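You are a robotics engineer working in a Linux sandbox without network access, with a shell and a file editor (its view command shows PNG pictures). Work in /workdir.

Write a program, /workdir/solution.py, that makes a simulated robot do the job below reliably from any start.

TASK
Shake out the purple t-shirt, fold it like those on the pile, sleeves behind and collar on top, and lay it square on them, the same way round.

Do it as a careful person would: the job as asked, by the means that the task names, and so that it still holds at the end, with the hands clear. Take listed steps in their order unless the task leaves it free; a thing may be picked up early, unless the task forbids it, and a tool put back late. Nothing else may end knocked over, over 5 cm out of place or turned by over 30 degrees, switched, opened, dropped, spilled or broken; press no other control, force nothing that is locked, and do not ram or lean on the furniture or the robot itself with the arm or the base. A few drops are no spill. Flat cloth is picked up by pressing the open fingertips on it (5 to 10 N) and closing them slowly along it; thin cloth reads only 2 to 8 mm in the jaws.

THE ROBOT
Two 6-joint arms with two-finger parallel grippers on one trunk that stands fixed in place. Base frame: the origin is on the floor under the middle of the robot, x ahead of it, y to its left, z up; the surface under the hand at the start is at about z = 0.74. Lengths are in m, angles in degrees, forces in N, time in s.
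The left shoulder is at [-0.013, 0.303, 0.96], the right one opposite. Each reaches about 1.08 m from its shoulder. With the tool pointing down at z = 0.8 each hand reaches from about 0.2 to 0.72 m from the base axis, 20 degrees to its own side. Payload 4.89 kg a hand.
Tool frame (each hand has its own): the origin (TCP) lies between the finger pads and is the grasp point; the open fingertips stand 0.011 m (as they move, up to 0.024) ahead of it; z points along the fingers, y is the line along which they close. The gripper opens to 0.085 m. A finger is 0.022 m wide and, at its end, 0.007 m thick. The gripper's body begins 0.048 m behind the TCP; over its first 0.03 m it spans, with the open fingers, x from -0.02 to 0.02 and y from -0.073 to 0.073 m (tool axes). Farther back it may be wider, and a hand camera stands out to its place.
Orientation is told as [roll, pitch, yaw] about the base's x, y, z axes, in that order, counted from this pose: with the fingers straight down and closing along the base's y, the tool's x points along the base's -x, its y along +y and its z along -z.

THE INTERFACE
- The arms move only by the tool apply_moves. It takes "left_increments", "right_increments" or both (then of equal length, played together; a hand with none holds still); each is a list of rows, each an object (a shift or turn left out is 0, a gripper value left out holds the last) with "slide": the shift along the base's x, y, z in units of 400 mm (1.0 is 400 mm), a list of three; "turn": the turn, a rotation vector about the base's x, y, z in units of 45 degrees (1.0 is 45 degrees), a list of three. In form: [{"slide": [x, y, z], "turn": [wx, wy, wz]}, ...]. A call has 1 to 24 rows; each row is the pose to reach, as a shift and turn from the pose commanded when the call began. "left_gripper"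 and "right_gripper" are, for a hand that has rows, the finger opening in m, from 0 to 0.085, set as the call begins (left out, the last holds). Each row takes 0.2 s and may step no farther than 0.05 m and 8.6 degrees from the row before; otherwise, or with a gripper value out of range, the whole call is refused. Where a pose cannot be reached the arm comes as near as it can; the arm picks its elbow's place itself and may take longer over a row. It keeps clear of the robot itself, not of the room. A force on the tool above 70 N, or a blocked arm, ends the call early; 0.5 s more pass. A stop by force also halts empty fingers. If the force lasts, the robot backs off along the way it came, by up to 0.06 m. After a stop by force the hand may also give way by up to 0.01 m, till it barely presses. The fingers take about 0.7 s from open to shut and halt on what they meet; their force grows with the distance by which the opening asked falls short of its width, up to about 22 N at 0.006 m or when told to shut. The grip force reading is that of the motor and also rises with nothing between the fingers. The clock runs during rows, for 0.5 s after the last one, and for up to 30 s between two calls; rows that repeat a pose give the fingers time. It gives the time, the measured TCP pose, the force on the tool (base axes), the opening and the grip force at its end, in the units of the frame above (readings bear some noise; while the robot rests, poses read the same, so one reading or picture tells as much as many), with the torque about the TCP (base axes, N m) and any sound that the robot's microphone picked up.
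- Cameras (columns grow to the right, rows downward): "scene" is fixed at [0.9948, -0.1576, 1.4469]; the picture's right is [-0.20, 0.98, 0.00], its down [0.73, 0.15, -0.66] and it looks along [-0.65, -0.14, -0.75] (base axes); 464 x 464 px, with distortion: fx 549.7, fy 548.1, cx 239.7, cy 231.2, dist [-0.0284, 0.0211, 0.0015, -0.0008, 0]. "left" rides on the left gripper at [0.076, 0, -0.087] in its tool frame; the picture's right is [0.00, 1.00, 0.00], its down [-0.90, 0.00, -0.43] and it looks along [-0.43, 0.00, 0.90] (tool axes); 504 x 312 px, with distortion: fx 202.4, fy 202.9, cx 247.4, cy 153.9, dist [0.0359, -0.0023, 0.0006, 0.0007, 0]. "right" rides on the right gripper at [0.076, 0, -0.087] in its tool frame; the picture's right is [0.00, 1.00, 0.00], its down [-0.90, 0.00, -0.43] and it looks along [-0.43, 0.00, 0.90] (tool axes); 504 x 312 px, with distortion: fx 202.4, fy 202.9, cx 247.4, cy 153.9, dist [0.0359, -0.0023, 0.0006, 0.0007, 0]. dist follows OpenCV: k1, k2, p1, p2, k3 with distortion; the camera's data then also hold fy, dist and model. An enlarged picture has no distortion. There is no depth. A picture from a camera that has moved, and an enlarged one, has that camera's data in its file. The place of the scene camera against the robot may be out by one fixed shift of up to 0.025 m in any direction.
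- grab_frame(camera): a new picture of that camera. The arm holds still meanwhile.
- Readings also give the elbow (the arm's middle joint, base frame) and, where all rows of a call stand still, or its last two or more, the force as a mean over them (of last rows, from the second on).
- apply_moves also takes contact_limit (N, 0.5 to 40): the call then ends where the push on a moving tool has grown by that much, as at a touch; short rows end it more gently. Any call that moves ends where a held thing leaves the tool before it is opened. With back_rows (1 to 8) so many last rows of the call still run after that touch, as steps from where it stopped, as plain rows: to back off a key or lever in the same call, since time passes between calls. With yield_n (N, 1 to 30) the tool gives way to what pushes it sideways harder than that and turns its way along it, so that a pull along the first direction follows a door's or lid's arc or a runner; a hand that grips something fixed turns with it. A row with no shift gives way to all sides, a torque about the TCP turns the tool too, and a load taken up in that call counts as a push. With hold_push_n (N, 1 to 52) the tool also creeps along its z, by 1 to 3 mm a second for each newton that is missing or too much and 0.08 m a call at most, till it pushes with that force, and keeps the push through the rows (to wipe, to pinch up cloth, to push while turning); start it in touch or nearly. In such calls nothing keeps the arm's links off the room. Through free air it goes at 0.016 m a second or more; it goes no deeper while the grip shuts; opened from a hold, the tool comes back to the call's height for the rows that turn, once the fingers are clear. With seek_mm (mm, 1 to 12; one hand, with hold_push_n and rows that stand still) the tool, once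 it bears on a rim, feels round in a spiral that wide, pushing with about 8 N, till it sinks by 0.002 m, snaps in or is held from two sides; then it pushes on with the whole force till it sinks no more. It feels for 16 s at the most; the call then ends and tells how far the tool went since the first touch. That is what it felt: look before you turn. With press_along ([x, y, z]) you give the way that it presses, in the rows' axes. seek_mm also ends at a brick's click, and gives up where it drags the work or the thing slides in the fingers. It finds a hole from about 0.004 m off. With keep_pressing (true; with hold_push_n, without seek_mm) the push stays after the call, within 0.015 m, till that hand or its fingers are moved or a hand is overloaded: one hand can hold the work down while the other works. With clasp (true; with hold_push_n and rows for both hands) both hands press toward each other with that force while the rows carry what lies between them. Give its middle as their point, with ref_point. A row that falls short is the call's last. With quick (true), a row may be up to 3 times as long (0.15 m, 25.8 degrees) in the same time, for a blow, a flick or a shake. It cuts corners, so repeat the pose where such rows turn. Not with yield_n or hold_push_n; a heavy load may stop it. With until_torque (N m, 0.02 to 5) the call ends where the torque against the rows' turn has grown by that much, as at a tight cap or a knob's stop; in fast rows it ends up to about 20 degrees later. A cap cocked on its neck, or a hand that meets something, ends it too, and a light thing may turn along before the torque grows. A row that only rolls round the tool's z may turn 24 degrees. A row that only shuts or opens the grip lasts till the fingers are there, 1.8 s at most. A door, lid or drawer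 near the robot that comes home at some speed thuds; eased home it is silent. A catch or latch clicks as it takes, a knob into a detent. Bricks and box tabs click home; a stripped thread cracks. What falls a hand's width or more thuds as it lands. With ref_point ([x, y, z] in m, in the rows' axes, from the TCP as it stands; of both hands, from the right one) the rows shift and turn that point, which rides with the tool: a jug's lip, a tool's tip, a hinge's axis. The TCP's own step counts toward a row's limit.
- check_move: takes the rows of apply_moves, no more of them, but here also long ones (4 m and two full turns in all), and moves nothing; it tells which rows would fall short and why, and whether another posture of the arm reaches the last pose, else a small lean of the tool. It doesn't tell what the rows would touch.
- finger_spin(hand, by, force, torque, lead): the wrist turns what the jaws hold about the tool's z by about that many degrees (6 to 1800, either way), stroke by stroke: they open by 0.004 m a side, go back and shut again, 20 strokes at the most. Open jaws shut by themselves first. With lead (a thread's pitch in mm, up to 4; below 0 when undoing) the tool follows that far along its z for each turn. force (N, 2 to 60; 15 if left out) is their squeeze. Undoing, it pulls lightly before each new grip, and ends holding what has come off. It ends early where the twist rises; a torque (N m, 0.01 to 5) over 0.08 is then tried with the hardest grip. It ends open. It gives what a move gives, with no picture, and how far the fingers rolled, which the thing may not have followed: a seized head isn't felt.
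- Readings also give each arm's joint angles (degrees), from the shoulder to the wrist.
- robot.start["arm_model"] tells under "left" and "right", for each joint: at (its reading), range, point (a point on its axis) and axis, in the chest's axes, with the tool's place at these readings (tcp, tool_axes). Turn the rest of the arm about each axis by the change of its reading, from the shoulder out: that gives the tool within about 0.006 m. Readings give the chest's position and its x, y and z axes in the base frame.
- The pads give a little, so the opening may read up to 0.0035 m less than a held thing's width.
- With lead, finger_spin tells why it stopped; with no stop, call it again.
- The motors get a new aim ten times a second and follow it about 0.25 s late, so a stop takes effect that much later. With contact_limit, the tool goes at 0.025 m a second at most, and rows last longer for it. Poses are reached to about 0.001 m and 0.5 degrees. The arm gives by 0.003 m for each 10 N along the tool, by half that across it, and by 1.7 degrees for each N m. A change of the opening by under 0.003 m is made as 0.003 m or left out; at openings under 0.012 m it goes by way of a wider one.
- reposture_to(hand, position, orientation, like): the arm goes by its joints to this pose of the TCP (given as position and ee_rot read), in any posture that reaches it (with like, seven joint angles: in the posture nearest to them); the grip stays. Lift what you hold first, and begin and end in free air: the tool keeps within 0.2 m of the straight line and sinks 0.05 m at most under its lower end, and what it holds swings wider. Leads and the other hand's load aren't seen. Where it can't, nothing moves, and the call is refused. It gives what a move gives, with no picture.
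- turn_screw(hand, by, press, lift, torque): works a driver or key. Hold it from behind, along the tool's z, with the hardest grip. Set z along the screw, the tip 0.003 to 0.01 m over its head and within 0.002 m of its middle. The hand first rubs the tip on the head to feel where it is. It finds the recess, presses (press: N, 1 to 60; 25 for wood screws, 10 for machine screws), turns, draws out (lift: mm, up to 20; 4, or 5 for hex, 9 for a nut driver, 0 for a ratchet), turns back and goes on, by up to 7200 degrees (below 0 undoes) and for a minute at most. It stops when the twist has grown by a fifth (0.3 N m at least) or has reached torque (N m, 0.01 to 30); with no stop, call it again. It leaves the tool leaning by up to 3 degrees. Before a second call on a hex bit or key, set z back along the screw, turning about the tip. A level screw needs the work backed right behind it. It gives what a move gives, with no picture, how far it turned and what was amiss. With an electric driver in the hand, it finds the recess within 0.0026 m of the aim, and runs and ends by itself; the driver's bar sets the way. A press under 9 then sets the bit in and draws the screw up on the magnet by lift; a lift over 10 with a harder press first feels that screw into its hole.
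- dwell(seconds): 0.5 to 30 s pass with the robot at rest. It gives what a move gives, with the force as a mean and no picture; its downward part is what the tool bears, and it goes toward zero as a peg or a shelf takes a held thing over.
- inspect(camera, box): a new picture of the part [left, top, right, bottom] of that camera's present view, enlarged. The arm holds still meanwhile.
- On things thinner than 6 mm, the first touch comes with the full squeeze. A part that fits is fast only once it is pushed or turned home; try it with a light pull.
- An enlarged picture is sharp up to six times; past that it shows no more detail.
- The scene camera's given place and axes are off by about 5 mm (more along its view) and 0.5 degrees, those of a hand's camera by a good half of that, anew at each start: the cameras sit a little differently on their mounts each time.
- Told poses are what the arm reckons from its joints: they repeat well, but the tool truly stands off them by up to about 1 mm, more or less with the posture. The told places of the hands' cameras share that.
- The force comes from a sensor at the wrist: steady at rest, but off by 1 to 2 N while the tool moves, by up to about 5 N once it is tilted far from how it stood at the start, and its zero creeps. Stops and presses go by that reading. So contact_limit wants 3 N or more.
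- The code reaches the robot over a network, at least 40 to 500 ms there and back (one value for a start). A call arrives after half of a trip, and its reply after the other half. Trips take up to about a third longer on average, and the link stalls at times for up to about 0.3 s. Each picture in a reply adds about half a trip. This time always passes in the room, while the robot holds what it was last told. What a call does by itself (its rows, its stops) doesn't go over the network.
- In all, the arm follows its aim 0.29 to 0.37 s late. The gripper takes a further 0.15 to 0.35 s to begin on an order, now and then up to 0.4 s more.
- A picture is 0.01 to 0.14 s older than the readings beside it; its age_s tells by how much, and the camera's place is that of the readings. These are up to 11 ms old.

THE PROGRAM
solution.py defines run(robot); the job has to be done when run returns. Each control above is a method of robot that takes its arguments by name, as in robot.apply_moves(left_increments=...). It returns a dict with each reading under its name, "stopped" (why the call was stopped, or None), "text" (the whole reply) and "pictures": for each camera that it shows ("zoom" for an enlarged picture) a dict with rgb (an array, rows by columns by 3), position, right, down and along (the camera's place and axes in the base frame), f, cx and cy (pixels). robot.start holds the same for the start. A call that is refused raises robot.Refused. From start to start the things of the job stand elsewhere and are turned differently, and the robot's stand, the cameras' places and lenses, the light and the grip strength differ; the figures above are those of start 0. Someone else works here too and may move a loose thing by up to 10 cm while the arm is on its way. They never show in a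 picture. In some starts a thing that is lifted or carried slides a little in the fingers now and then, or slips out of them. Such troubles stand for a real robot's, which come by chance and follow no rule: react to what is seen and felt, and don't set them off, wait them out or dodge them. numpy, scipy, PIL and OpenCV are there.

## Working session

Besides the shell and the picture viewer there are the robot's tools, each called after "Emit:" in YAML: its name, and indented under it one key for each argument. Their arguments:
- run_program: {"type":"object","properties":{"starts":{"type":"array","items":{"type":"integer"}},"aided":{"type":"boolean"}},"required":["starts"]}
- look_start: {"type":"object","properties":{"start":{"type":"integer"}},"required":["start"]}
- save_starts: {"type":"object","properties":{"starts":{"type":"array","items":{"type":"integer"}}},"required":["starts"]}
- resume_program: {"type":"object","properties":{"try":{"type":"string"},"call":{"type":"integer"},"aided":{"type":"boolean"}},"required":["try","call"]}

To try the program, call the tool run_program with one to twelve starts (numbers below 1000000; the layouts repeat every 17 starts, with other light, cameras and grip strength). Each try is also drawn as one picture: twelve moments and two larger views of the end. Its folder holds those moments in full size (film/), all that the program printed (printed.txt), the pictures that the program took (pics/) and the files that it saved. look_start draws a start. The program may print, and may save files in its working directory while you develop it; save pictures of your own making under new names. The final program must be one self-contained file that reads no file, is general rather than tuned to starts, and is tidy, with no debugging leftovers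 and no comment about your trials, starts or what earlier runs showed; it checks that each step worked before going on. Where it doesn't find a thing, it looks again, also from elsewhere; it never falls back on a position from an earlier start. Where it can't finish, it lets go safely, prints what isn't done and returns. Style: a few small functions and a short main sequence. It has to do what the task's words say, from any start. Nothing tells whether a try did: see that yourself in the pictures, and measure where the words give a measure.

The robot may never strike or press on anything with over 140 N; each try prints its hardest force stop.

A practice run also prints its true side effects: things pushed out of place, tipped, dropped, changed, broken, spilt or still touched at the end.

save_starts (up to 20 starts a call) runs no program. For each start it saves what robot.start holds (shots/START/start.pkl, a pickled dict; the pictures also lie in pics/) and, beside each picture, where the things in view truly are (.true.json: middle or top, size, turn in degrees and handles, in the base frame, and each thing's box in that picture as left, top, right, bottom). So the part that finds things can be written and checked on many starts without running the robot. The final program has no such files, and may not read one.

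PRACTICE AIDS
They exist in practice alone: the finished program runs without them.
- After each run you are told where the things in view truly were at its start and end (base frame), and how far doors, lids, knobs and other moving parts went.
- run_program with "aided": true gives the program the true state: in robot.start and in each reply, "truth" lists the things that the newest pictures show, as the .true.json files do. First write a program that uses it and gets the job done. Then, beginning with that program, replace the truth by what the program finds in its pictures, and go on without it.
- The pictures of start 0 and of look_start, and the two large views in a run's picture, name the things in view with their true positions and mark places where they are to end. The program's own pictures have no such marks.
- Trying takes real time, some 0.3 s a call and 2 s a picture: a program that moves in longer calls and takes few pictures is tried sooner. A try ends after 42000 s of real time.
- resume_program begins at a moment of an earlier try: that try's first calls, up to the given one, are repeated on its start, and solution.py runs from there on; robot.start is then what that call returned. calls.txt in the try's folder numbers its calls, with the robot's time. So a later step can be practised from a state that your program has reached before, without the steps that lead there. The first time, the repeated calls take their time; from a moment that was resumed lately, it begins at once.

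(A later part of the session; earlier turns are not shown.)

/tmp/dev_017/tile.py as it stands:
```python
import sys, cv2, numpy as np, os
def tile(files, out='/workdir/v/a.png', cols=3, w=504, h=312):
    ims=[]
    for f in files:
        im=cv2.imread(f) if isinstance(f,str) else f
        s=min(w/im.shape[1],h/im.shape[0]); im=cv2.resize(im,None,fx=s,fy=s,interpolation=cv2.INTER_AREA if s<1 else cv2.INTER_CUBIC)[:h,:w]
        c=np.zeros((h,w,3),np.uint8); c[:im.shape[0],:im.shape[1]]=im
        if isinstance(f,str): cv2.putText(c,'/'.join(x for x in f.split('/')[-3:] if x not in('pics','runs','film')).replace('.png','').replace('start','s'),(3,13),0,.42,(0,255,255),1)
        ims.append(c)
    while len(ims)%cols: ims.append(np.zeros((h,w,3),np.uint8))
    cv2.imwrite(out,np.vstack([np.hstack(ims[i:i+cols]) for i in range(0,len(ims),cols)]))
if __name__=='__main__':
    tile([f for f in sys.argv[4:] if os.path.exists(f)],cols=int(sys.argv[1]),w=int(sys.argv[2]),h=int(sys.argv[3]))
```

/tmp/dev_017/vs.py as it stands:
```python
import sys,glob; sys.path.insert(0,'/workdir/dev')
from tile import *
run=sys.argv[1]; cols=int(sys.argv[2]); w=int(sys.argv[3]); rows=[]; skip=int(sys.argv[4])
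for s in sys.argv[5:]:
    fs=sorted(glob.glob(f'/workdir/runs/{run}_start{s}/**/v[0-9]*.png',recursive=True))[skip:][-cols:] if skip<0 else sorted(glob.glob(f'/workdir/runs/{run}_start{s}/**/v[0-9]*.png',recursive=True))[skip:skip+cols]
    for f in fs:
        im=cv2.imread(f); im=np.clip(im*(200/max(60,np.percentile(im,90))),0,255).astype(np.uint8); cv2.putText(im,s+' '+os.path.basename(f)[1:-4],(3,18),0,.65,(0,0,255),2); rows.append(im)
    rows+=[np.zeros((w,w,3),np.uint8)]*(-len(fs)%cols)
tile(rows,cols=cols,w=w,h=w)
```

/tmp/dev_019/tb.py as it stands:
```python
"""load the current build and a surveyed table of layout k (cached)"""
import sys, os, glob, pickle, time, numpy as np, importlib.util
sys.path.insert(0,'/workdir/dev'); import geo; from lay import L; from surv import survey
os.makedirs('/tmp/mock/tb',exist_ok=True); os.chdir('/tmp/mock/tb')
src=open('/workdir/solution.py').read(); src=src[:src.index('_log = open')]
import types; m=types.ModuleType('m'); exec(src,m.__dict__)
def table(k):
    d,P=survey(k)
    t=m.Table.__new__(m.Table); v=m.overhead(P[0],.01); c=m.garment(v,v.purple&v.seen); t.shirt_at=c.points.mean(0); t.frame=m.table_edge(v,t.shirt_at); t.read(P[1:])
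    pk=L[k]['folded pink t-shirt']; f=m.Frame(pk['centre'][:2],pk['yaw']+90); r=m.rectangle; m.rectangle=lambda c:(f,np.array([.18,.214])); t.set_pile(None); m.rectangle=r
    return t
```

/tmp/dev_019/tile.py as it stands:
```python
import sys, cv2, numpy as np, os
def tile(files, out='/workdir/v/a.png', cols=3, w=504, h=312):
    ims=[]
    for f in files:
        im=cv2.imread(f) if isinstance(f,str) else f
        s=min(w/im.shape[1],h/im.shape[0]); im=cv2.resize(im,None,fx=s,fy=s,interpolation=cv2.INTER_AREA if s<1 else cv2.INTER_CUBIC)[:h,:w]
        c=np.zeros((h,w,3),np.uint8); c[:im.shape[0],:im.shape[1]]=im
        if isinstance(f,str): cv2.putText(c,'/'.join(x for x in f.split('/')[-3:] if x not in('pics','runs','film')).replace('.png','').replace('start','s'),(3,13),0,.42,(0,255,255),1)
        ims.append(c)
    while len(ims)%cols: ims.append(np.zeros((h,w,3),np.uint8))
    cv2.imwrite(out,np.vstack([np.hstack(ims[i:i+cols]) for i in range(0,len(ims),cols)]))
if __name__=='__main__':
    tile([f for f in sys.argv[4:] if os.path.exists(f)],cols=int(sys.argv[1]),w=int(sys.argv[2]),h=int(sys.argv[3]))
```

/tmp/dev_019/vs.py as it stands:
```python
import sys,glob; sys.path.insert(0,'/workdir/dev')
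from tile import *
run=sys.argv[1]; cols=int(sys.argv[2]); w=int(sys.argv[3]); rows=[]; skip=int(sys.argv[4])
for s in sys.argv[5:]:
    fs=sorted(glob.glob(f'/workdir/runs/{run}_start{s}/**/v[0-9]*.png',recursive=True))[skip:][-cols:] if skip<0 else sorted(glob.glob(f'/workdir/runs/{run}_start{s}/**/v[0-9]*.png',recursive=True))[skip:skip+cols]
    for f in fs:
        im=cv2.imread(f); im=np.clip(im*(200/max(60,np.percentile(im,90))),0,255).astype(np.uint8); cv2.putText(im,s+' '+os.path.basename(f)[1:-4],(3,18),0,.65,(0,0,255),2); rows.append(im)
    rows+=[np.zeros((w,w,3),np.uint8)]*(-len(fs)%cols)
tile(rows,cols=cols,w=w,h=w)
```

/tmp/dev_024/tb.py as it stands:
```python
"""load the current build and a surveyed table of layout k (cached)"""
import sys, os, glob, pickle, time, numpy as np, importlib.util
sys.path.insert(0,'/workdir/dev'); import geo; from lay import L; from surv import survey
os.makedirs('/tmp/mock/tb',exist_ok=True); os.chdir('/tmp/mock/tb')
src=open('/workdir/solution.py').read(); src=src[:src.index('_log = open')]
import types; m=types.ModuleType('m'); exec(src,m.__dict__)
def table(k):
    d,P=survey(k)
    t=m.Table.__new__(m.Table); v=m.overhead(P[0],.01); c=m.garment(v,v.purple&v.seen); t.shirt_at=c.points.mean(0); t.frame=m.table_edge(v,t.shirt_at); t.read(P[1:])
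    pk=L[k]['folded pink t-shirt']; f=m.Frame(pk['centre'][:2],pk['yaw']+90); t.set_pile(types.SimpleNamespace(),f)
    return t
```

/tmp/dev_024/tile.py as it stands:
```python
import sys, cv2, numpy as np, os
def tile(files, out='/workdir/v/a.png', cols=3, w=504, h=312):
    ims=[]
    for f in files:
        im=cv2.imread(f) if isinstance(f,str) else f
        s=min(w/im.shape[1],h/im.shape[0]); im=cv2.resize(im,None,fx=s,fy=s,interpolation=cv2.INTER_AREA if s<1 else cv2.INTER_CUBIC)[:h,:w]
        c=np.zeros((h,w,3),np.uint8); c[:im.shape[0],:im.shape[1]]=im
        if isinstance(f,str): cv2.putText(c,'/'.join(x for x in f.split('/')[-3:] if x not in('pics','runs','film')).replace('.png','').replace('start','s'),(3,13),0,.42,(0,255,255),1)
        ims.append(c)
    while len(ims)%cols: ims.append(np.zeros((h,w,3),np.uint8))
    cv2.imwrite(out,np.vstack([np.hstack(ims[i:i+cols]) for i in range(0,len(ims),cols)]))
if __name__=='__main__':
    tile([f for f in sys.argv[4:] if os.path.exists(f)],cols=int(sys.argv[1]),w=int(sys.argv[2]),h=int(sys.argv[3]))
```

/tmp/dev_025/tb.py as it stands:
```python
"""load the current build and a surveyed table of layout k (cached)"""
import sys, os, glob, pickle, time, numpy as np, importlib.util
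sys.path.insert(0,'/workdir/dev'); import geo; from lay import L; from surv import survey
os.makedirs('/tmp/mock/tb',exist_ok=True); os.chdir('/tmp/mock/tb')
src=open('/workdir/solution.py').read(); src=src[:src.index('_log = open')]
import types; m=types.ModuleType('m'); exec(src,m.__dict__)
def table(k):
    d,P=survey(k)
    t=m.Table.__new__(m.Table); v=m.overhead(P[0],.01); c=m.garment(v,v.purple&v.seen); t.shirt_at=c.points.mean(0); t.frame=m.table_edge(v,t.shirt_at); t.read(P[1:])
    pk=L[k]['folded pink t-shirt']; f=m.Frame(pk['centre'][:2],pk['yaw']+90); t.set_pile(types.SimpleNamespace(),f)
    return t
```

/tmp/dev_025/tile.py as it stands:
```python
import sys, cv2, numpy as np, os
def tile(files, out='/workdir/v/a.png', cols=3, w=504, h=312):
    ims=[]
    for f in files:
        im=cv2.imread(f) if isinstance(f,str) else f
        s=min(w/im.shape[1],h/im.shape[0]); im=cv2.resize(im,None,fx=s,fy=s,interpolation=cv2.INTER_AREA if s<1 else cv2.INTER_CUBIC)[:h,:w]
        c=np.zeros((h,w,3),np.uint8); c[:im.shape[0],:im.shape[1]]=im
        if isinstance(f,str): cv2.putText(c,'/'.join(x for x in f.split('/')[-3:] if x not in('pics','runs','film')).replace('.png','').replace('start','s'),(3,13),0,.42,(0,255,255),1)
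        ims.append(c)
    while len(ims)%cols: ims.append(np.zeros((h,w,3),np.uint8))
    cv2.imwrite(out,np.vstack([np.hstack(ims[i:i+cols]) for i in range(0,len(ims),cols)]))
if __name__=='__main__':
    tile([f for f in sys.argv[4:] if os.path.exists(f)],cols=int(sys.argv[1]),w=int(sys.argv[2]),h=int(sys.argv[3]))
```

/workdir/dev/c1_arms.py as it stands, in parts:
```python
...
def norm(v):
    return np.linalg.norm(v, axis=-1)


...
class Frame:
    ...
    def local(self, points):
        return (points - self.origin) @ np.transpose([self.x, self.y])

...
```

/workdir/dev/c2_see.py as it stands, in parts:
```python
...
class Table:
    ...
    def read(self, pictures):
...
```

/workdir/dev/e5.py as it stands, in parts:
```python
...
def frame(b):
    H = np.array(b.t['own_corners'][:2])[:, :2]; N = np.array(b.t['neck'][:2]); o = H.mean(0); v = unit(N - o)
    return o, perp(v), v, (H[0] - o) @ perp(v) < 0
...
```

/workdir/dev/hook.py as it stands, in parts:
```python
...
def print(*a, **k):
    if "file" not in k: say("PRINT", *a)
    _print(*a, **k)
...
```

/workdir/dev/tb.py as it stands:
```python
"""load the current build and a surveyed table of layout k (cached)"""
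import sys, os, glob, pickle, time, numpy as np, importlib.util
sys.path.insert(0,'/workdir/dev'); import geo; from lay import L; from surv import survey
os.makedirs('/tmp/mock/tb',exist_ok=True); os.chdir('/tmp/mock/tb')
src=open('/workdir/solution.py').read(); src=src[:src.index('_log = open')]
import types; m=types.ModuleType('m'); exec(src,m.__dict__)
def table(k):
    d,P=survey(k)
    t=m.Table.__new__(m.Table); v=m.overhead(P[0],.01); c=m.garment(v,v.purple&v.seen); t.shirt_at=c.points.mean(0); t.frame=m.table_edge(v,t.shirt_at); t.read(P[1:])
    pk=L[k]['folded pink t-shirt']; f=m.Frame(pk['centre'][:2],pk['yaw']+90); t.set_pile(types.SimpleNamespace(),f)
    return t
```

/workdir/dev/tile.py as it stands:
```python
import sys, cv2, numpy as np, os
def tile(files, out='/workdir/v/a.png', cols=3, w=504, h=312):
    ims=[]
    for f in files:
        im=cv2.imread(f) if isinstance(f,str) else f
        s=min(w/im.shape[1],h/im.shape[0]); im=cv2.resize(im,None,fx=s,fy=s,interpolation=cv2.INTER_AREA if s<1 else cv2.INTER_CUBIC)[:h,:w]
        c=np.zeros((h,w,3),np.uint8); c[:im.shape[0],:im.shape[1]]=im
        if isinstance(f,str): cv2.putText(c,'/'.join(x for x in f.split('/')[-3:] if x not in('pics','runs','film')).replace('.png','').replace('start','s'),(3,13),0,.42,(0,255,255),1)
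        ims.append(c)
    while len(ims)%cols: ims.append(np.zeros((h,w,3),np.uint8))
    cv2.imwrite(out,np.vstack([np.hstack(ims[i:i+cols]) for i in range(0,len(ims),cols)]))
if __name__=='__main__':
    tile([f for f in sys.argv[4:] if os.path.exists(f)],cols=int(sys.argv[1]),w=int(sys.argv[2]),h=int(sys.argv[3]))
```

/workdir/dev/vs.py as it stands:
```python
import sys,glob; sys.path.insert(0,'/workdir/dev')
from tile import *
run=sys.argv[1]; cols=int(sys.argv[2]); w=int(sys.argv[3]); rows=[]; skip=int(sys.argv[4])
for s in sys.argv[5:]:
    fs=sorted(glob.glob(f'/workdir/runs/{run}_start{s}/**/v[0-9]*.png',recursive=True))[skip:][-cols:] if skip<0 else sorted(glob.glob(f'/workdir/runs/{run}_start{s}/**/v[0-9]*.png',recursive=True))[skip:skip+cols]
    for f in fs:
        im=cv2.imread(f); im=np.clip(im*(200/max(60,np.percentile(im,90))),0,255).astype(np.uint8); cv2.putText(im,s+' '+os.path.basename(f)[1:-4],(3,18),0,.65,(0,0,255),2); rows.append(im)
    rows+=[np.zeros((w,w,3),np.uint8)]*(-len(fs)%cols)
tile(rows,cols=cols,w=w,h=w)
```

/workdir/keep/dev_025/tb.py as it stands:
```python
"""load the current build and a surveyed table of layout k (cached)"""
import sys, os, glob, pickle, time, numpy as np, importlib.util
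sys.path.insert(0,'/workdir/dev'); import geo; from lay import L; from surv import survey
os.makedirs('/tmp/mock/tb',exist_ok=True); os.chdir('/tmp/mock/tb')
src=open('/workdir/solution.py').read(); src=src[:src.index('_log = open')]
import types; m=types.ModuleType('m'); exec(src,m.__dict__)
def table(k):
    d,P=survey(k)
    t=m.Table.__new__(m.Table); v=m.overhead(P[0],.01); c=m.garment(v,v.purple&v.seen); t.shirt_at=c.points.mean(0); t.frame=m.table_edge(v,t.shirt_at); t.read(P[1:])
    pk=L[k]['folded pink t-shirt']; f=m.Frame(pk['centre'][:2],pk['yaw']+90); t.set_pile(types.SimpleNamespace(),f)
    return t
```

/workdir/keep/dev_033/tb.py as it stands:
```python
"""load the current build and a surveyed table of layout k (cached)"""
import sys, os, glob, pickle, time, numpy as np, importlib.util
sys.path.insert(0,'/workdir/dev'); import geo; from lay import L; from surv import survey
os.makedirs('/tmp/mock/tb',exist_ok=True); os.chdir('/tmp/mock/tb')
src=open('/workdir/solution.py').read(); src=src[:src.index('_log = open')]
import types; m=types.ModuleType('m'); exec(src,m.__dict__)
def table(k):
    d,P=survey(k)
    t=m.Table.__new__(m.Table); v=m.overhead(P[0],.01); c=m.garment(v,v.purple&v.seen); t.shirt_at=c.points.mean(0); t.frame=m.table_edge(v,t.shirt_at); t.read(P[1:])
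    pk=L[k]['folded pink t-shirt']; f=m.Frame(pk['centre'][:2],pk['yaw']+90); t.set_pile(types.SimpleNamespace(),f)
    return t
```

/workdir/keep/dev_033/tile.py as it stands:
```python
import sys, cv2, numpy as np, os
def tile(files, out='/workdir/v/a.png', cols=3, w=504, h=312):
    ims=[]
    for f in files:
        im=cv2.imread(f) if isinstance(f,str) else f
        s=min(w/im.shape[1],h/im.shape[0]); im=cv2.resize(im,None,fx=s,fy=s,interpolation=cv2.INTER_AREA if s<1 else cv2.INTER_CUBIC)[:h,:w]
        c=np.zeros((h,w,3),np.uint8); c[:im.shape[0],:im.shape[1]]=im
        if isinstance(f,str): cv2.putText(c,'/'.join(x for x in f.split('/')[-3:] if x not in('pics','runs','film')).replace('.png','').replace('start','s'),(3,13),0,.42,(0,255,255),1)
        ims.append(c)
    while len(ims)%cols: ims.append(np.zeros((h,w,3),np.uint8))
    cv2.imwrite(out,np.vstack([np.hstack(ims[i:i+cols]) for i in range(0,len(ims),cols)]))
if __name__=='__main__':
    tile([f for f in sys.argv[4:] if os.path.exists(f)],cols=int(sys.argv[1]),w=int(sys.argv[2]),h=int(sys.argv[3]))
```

```bash
cd /workdir; python3 dev/vs.py 033 8 245 1 68 79; python3 - <<'E'
import sys,glob,os; sys.path.insert(0,'/workdir/dev')
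from tile import *
ims=[]
for s,a,b in ((68,1,25),(79,11,27)):
    for f in sorted(glob.glob(f'/workdir/runs/033_start{s}/v[0-9]*.png'))[a:b]:
        im=cv2.imread(f); im=np.clip(im*(215/max(60,np.percentile(im,90))),0,255).astype(np.uint8); cv2.putText(im,f'{s} '+os.path.basename(f)[1:-4],(3,30),0,1.1,(0,0,255),2); ims.append(im)
tile(ims,cols=8,w=245,h=245)
E
sed "s/{'centre.*//" runs/033_start68/log.txt | grep -v SHORT | grep -E "hem|plan|tips|draw|pinch|STOP" | cut -c1-130 | head -90
```

```text
  38.7   hem None 1
  38.7 draw_out call 12
  38.7   plan [[0.67, -0.432]] (17, [([0.848, -0.652], 115)]) cpu 26.3
  55.4   pinch True ('right', 0.0048, [0.019, 0.004, 0.008], [-1.3, -0.8, 7.1])
  74.6   hem ([0.851, -0.488], 198) 0.0223
  74.6 lay_by_tips call 25
  74.6   plan [[0.673, -0.301], [0.878, -0.661]] (130, [([0.864, -0.396], 195)]) cpu 3.0
  89.0   pinch True ('left', 0.0041, [0.009, 0.001, 0.008], [-1.3, -1.9, 7.8]) ('right', 0.0032, [-0.014, 0.013, 0.005], [1.4, -0.
 108.4   hem ([0.688, -0.472], 32) 0.0153
 108.4 lay_by_tips call 37
 108.4   plan [[0.634, -0.347], [0.914, -0.596]] (112, [([0.848, -0.252], 215)]) cpu 2.1
 125.6   pinch True ('left', 0.0043, [0.015, 0.003, 0.006], [-1.6, -0.8, 6.9]) ('right', 0.0032, [-0.009, 0.016, 0.005], [1.1, -0.
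 143.5   hem ([0.598, -0.387], 38) 0.0093
 143.5 draw_out call 49
 143.5   plan [[0.54, -0.285]] (17, [([0.848, -0.652], 115)]) cpu 1.4
 160.1   pinch True ('right', 0.0032, [0.02, -0.0, 0.003], [-2.0, 1.0, 7.7])
 179.0   hem ([0.874, -0.475], 179) 0.0127
 179.0 lay_by_tips call 62
 179.0   plan [[0.664, -0.274], [0.861, -0.661]] (105, [([0.864, -0.396], 195)]) cpu 2.0
 191.8   pinch True ('left', 0.0032, [0.002, -0.017, 0.006], [0.4, 2.4, 7.4]) ('right', 0.0036, [-0.008, 0.017, 0.003], [0.5, -1.3
 209.7   hem ([0.888, -0.398], 196) 0.0184
 209.7 draw_out call 74
 209.7   plan [[0.742, -0.363]] (17, [([0.848, -0.652], 115)]) cpu 1.1
 223.8   pinch True ('right', 0.006, [0.02, -0.002, 0.01], [-1.9, 1.0, 6.7])
 242.8   hem ([0.877, -0.578], 170) 0.0169
 242.8 lay_by_tips call 86
 245.1   hem ([0.88, -0.563], 172) 0.0169
 245.1 draw_out call 88
 245.1   plan [[0.837, -0.677]] (16, [([0.848, -0.652], 115)]) cpu 1.1
 256.0   pinch True ('right', 0.0052, [-0.006, 0.019, 0.008], [-0.1, -1.3, 7.3])
 275.9   hem ([0.888, -0.553], 176) 0.0203
 275.9 lay_by_tips call 101
 278.1   hem ([0.887, -0.554], 176) 0.0204
 278.1 draw_out call 103
 278.1   plan [[0.877, -0.454]] (16, [([0.848, -0.652], 115)]) cpu 1.3
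 287.7   pinch True ('right', 0.0036, [-0.013, -0.014, 0.008], [1.1, 2.8, 7.5])
 307.1   hem ([0.718, -0.539], 36) 0.0102
 307.1 lay_by_tips call 115
 307.1   plan [[0.702, -0.298], [0.856, -0.659]] (133, [([0.848, -0.38], 195)]) cpu 2.0
 322.7   pinch True ('left', 0.0032, [0.002, -0.017, 0.008], [0.4, 2.7, 6.3]) ('right', 0.0032, [-0.006, 0.018, 0.005], [1.0, -1.2
 342.7   hem ([0.711, -0.467], 40) 0.012
 342.7 draw_out call 127
 342.7   plan [[0.64, -0.342]] (17, [([0.848, -0.652], 115)]) cpu 1.7
 358.4   pinch True ('right', 0.0043, [0.02, -0.0, 0.003], [-1.8, 1.1, 7.0])
 377.1   hem ([0.856, -0.5], 186) 0.0217
 377.1 lay_by_tips call 140
 377.1   plan [[0.7, -0.252], [0.845, -0.669]] (128, [([0.88, -0.428], 195)]) cpu 2.0
 394.1   pinch True ('left', 0.0043, [-0.002, -0.017, 0.004], [0.7, 2.0, 7.8]) ('right', 0.0032, [-0.005, 0.018, 0.006], [0.4, -1.
 411.5   hem ([0.787, -0.63], 94) 0.0089
 411.5 lay_by_hem call 152
 411.5   plan [[0.643, -0.633], [0.943, -0.619]] None cpu 0.6
 414.6   hem ([0.789, -0.629], 95) 0.0088
 414.6 lay_by_hem call 154
 414.6   plan [[0.643, -0.633], [0.945, -0.615]] None cpu 0.3
 416.7   hem ([0.788, -0.631], 94) 0.0088
 416.7 lay_by_tips call 156
 416.7   plan [[0.625, -0.427], [0.903, -0.373]] None cpu 0.3
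 418.9   hem ([0.787, -0.629], 95) 0.0089
 418.9 draw_out call 158
 418.9   plan [[0.64, -0.63]] (16, [([0.848, -0.652], 115)]) cpu 0.6
 434.4   pinch True ('right', 0.0043, [0.013, 0.015, 0.003], [-1.3, -0.6, 6.9])
 454.8   hem ([0.683, -0.419], 4) 0.0178
 454.8 lay_by_tips call 171
 454.8   plan [[0.713, -0.244], [0.865, -0.658]] (146, [([0.88, -0.3], 215)]) cpu 1.9
 472.1   pinch True ('left', 0.0048, [0.002, -0.01, 0.007], [1.4, 1.9, 7.8]) ('right', 0.0028, [-0.013, 0.014, 0.005], [0.6, -0.8,
 489.7   hem ([0.655, -0.486], 40) 0.0026
 489.7 lay_by_hem call 183
 489.7   plan [[0.583, -0.359], [0.756, -0.579]] (602, [([0.576, -0.54], 45)]) cpu 1.7
 502.8   pinch True ('left', 0.0028, [0.012, -0.006, 0.006], [-2.1, 0.5, 7.3]) ('right', 0.0032, [-0.008, 0.011, 0.003], [1.1, -0.
 531.2   hem ([0.565, -0.558], 46) 0.0028
 531.2 lay_by_hem call 197
 531.2   plan [[0.489, -0.473], [0.675, -0.639]] (833, [([0.88, -0.252], 225)]) cpu 1.1
 551.7   pinch True ('left', 0.0024, [0.01, 0.009, 0.007], [-1.0, -1.0, 7.4]) ('right', 0.0032, [0.01, 0.01, 0.004], [-1.5, -0.6, 
 571.2   hem ([0.896, -0.241], 224) 0.003
 571.2 lay_by_hem call 211
 571.2   plan [[0.981, -0.366], [0.783, -0.149]] (805, [([0.896, -0.284], 215)]) cpu 1.2
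 585.7   pinch True ('right', 0.0024, [-0.008, 0.009, 0.005], [0.9, -0.3, 7.5]) ('left', 0.0032, [0.005, -0.011, 0.005], [0.1, 1.9
 608.5   hem ([0.916, -0.275], 216) 0.0076
 608.5 lay_by_hem call 223
 608.5   plan [[0.979, -0.394], [0.825, -0.184]] (899, [([0.88, -0.252], 225)]) cpu 0.8
 620.4   pinch True ('right', 0.0032, [-0.008, 0.011, 0.006], [-0.1, -0.4, 5.1]) ('left', 0.0041, [0.002, -0.01, 0.009], [0.2, 3.1
 640.5   hem ([0.896, -0.243], 225) 0.0041
 640.5   flap -1 hem [0.138, 0.02] 0.065
 640.5   plan [[0.785, -0.162], [0.564, -0.322]] (90, []) cpu 0.5
 651.6   pinch True ('left', 0.0041, [0.007, -0.013, 0.006], [-0.6, 2.4, 7.1]) ('right', 0.0041, [0.011, -0.01, 0.005], [-1.8, 3.1
 661.0   flap 1 hem [0.132, 0.016] 0.061
 661.0   plan [[0.978, -0.344], [0.826, -0.571]] None cpu 0.3
 661.0   plan [[0.826, -0.571]] (5, []) cpu 0.1
 669.8   pinch True ('right', 0.0024, [-0.01, 0.01, 0.005], [0.9, -0.3, 6.8])
 678.6   flap 1 hem [0.144, 0.054] 0.063
```

View /workdir/v/a.png

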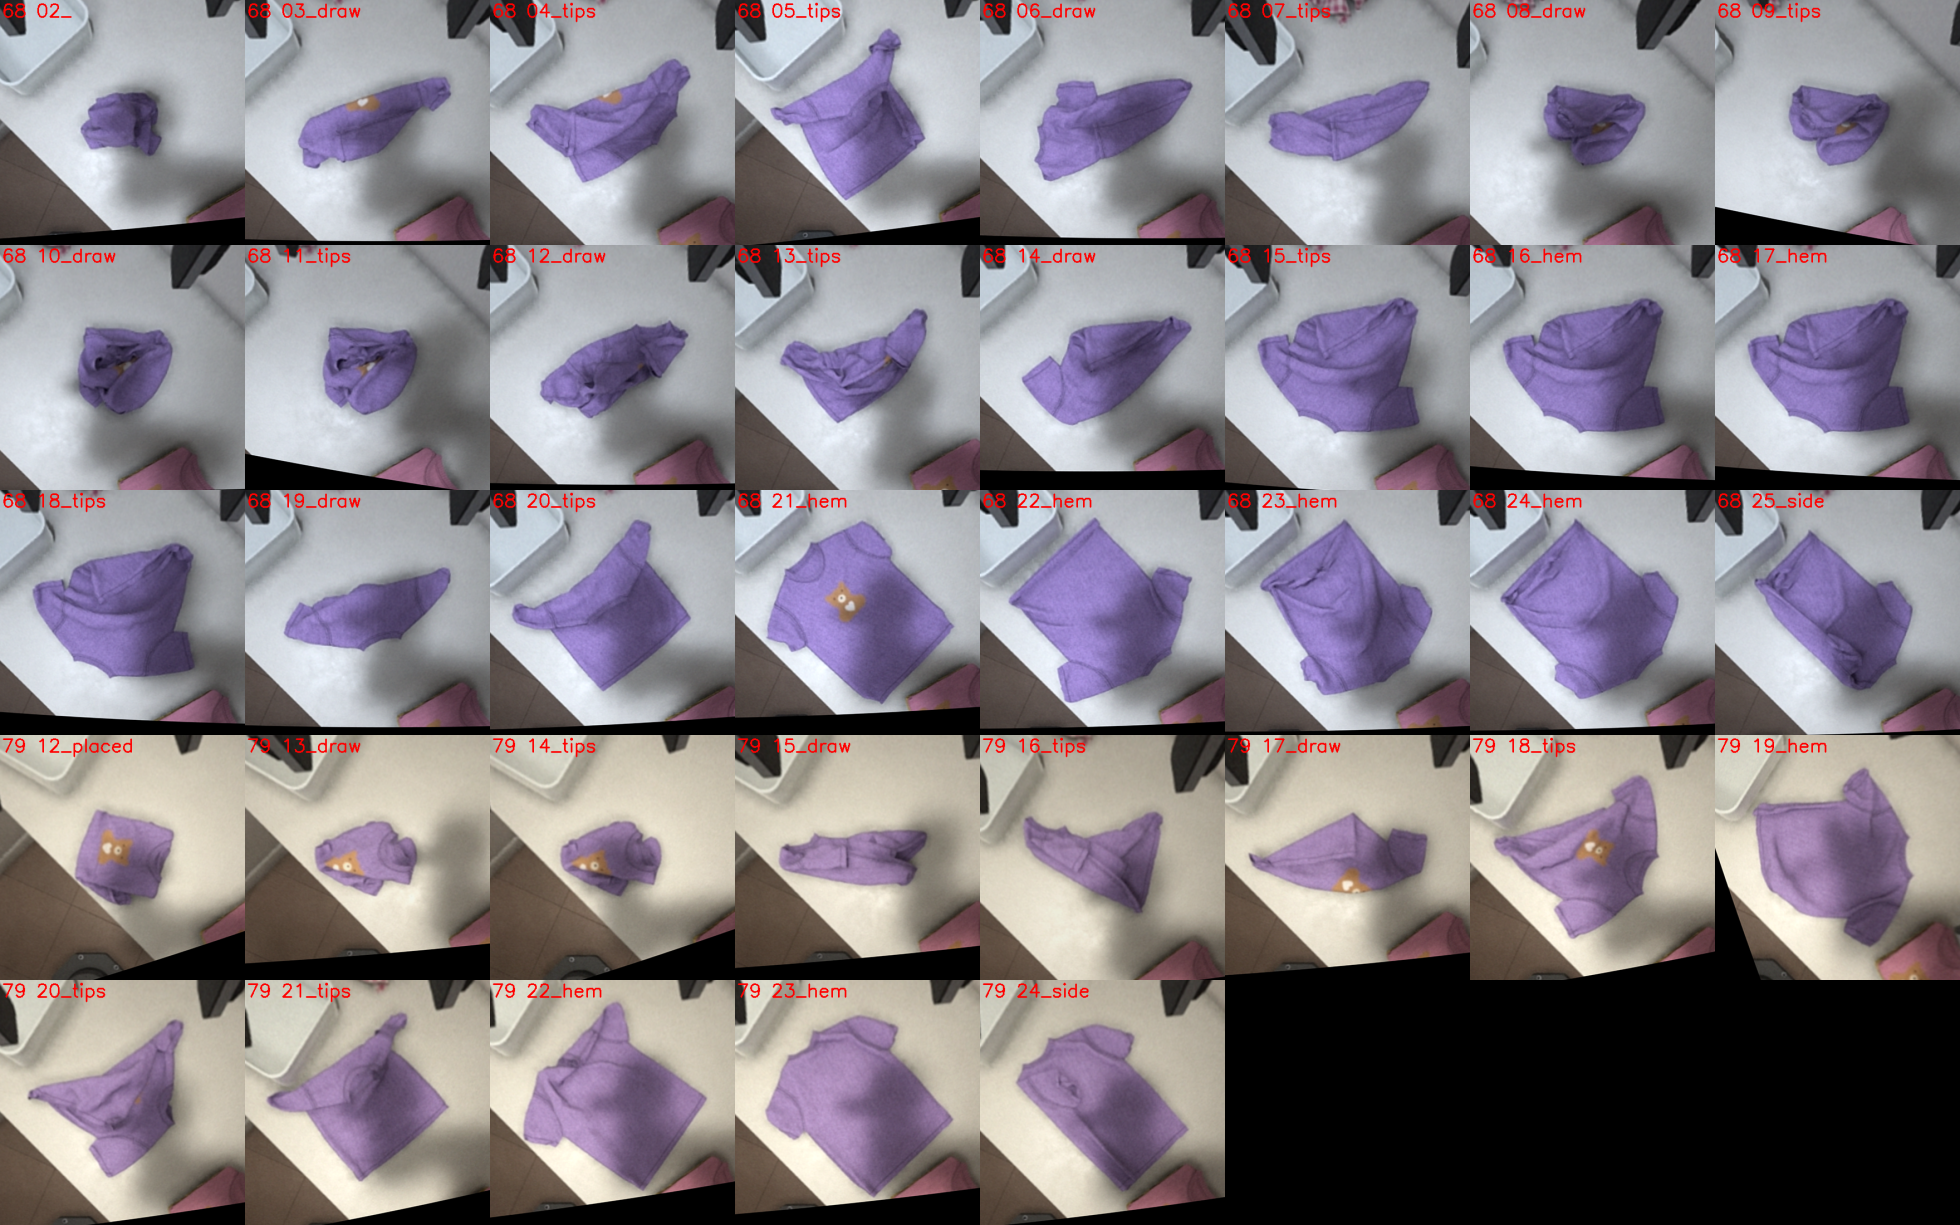

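```bash
cd /workdir; python3 - <<'E'
import sys,glob,os; sys.path.insert(0,'/workdir/dev')
from tile import *
ims=[]
for s in (70,73,77,75,67):
    f=sorted(glob.glob(f'/workdir/runs/033_start{s}/pics/*.png'))[-1]; im=cv2.imread(f)[20:220,130:370]; im=np.clip(im*(215/max(60,np.percentile(im,90))),0,255).astype(np.uint8); ims.append(cv2.resize(im,None,fx=2,fy=2,interpolation=cv2.INTER_CUBIC))
for s in (70,73,77,75,67):
    im=cv2.imread(f'/workdir/runs/033_start{s}/film.png'); print(im.shape); ims.append(im[-im.shape[0]*2//5:,im.shape[1]//2:])
tile(ims,cols=5,w=400,h=340)
E
python3 - <<'E'
import re,ast,glob,numpy as np
rows=[]
for f in sorted(glob.glob('/workdir/runs/0[123]*/log.txt')):
    L=open(f).read().split('\n')
    for a,b in zip(L,L[1:]):
        if 'see purple' in a and 'own_corners' in a and re.search(r'  hem \(',b):
            t=ast.literal_eval(re.findall(r'\{[^{}]*\}',a)[0]); n=list(map(float,re.findall(r'-?\d+\.?\d*',b)))
            if 'own_corners' not in t: continue
            o=np.array(n[1:3]); h=np.radians(n[3]); X=np.array([-np.sin(h),np.cos(h)]); c=np.array(t['own_corners'])[:2,:2]
            e=min(np.linalg.norm(c-np.array([o+s*.15*X,o-s*.15*X]),axis=1).max() for s in (1,-1))
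            rows.append((n[4],float(re.search(r'area ([\d.]+)',a)[1]),e))
r=np.array(rows); print(len(r))
for lo,hi in ((0,.006),(.006,.0075),(.0075,.009),(.009,.0105),(.0105,.012),(.012,.014)):
    for big in (0,1):
        q=r[(r[:,0]>=lo)&(r[:,0]<hi)&((r[:,1]>.07)==big)]; print(lo,hi,'big' if big else 'small',len(q),(q[:,2]<.06).sum())
E
```

```text
(1000, 1280, 3)
(1000, 1280, 3)
(1000, 1280, 3)
(1000, 1280, 3)
(1000, 1280, 3)
640
0 0.006 small 3 1
0 0.006 big 280 265
0.006 0.0075 small 6 1
0.006 0.0075 big 21 13
0.0075 0.009 small 5 0
0.0075 0.009 big 17 7
0.009 0.0105 small 12 1
0.009 0.0105 big 28 6
0.0105 0.012 small 19 1
0.0105 0.012 big 20 2
0.012 0.014 small 26 2
0.012 0.014 big 15 0
```

View /workdir/v/a.png

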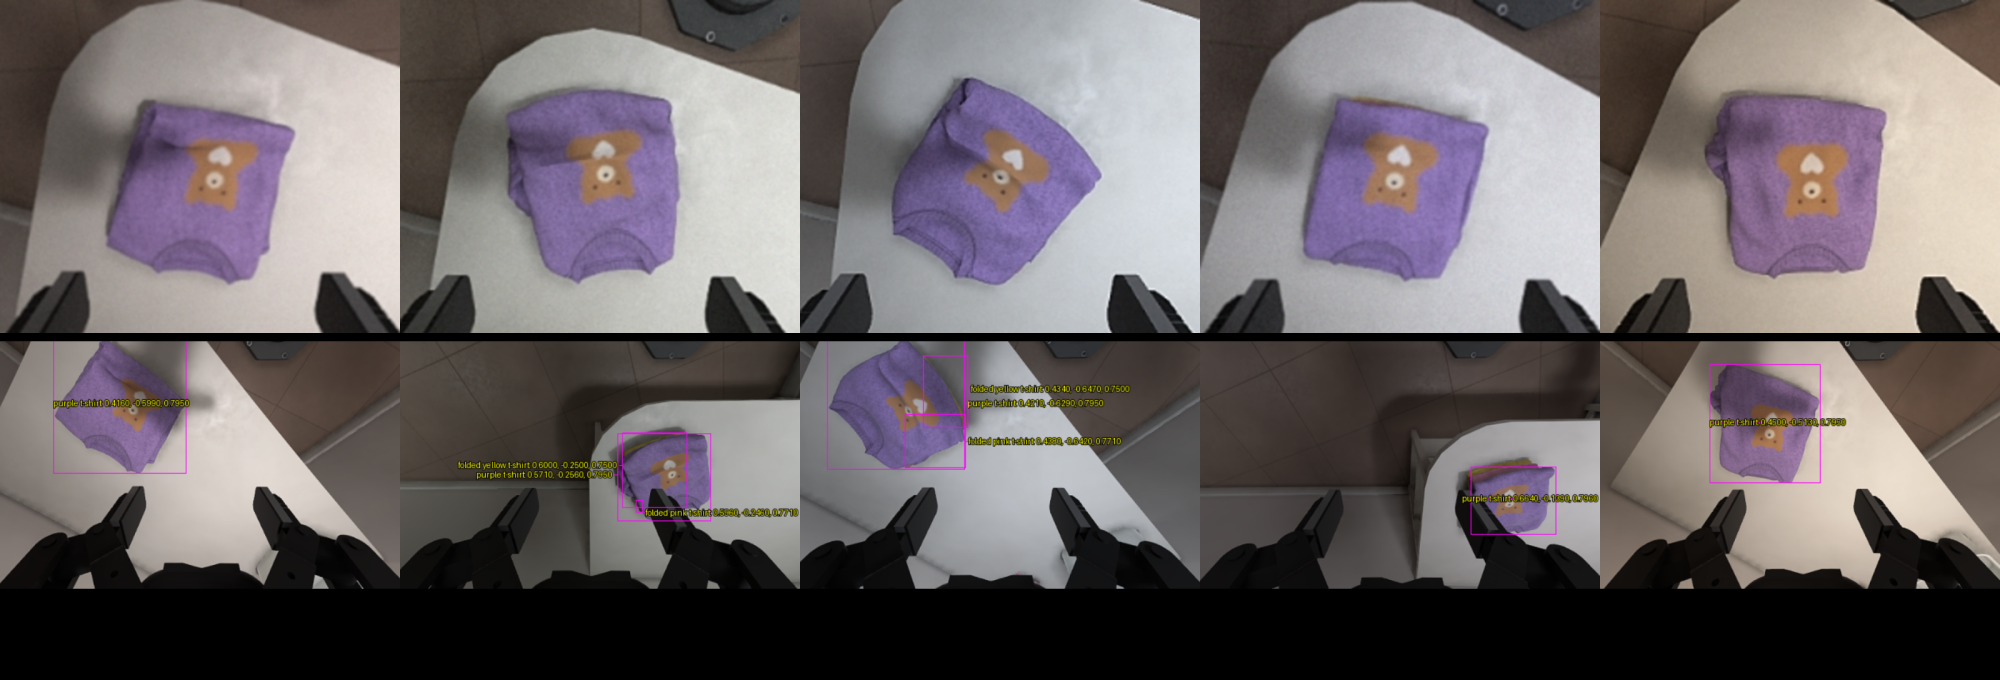

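```bash
cd /workdir; sed "s/{'centre.*//" runs/033_start71/log.txt | grep -v SHORT | sed -n '/134.*lay_by_hem/,/lay_on_pile/p' | grep -E "plan|flat|frame|strip|pinch" | cut -c1-170; grep -h -A1 "lay_by_hem\|  flat (" runs/033_*/log.txt | grep -E "plan|flat \(" | awk '/plan/{p=$0} /flat/{print p; print $0}' | sed -E 's/.*\[\((\[[^]]*\], [0-9-]+).*/  planned \1/' | paste - - | cut -c1-120; python3 - <<'E'
import sys; sys.path.insert(0,'/workdir/dev')
from tb import *
t=table(3); print(t.frame.origin,t.frame.angle,t.frame.local(np.array([[.508,.263]])))
E
```

```text
 134.9   plan [[0.623, 0.329], [0.56, 0.055]] (604, [([0.544, 0.276], 328)]) cpu 1.9
 151.2   pinch True ('left', 0.0023, [-0.002, -0.014, 0.004], [0.4, 2.1, 6.2]) ('right', 0.0023, [0.003, 0.013, 0.005], [0.0, -1.2, 7.2])
 172.2   flat ([0.527, 0.279], -31) [0.392, 0.433]
 172.2   plan [[0.473, 0.152], [0.691, -0.038]] (69, []) cpu 0.8
 185.1   pinch False ('left', 0.0304, [-0.001, 0.0, -0.017], [-0.7, -0.5, 0.2]) ('right', 0.0307, [0.001, 0.001, 0.01], [0.5, 0.4, 7.0])
 190.6   frame [0.512, 0.272] -29.6
 190.6   plan [[0.686, -0.036]] (57, []) cpu 0.9
 200.6   pinch True ('left', 0.0043, [0.015, 0.006, 0.011], [-1.9, 0.3, 6.6])
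 210.7   frame [0.514, 0.268] -28.8
 210.7   plan [[0.501, 0.111]] (3, []) cpu 0.5
 219.8   pinch True ('left', 0.0023, [0.01, 0.018, 0.004], [-0.2, -1.6, 6.0])
 228.2   frame [0.511, 0.267] -28.4
 228.2   plan [[0.59, 0.371], [0.862, 0.273]] (471, []) cpu 0.7
 228.2   plan [[0.862, 0.273]] (5, []) cpu 0.1
 237.9   pinch True ('left', 0.0035, [-0.006, -0.012, 0.006], [1.3, 1.3, 6.8])
 246.7   frame [0.512, 0.265] -28.2
 246.7   plan [[0.598, 0.356]] (2, []) cpu 0.5
 256.8   pinch True ('left', 0.0035, [-0.006, -0.013, 0.005], [1.2, 1.5, 5.9])
 265.1   frame [0.509, 0.264] -28.0
 265.1   strip [0.508, 0.263] -27.4 [[-0.104, 0.091], [-0.088, 0.098], [-0.077, 0.092], [-0.074, 0.085], [-0.084, 0.082]]
 265.1   plan [[0.553, 0.32], [0.478, 0.183]] (26, []) cpu 0.6
 277.1   pinch False ('left', 0.0035, [0.015, -0.009, 0.007], [-2.3, 1.3, 6.8]) ('right', 0.0, [0.005, -0.004, -0.003], [-29.8, 7.2, 12.6])
 287.6   strip [0.503, 0.256] -26.0 [[-0.102, 0.097], [-0.091, 0.101], [-0.081, 0.096], [-0.076, 0.086], [-0.079, 0.079]]
 287.6   plan [[0.561, 0.314], [0.485, 0.173]] (119, []) cpu 1.1
 300.2   pinch False ('left', 0.0049, [0.016, -0.007, 0.007], [-2.4, 1.2, 8.3]) ('right', 0.0, [0.004, -0.004, 0.003], [-29.5, 4.4, 16.5])
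 311.0   strip [0.501, 0.254] -26.0 [[-0.099, 0.1], [-0.094, 0.1], [-0.083, 0.096], [-0.079, 0.086], [-0.076, 0.079]]
 311.0   plan [[0.568, 0.311], [0.489, 0.173]] (119, []) cpu 1.1
 323.3   pinch False ('left', 0.0084, [0.016, -0.007, 0.007], [-2.0, 0.9, 6.6]) ('right', 0.0, [0.015, -0.007, 0.01], [-4.1, 0.8, 16.3])
 333.4   strip [0.503, 0.254] -27.2 [[-0.1, 0.099], [-0.095, 0.099], [-0.084, 0.096], [-0.084, 0.085], [-0.07, 0.08]]
 333.4   plan [[0.579, 0.302], [0.495, 0.168]] (119, []) cpu 1.1
 345.9   pinch True ('left', 0.0084, [0.016, -0.008, 0.008], [-2.1, 1.1, 7.5]) ('right', 0.0017, [0.016, -0.008, 0.01], [-3.1, 0.4, 9.1])
  planned [0.576, -0.524], 46	 140.8   flat ([0.569, -0.542], 46) [0.417, 0.44]
  planned [0.576, -0.524], 46	 583.3   flat ([0.566, -0.542], 48) [0.439, 0.439]
  planned [0.64, -0.444], 56	 274.6   flat ([0.636, -0.456], 60) [0.376, 0.421]
  planned [0.88, -0.252], 225	 640.5   flat ([0.897, -0.245], 225) [0.397, 0.416]
  planned [0.56, -0.54], 45	 163.8   flat ([0.547, -0.549], 44) [0.399, 0.424]
  planned [0.544, 0.276], 328	 172.2   flat ([0.527, 0.279], -31) [0.392, 0.433]
  planned [0.88, -0.3], 216	 209.3   flat ([0.889, -0.299], 218) [0.383, 0.427]
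  planned [0.848, -0.268], 226	 656.9   flat ([0.864, -0.26], 230) [0.381, 0.429]
  planned [0.448, 0.1], 0	 167.4   flat ([0.432, 0.096], 0) [0.408, 0.435]
  planned [0.88, 0.084], 170	 511.8   flat ([0.903, 0.081], 171) [0.471, 0.434]
  planned [0.48, 0.164], 0	 316.1   flat ([0.467, 0.168], 2) [0.388, 0.428]
  planned [0.88, -0.268], 215	 195.7   flat ([0.891, -0.26], 216) [0.385, 0.434]
  planned [0.512, -0.508], 35	 574.4   flat ([0.5, -0.525], 37) [0.433, 0.431]
  planned [0.88, -0.236], 214	 160.7   flat ([0.898, -0.227], 214) [0.391, 0.435]
  planned [0.88, -0.236], 224	 495.0   flat ([0.889, -0.234], 225) [0.451, 0.44]
  planned [0.624, 0.356], 299	 153.4   flat ([0.618, 0.367], -61) [0.391, 0.442]
  planned [0.96, 0.148], 179	 677.6   flat ([0.965, 0.153], 177) [0.483, 0.443]
  planned [0.576, -0.492], 45	 164.2   flat ([0.554, -0.505], 45) [0.428, 0.436]
  planned [0.576, -0.492], 45	 658.8   flat ([0.557, -0.497], 45) [0.418, 0.427]
[0.49713422 0.21226759] -0.837164997054753 [[0.05088575 0.01012338]]
```

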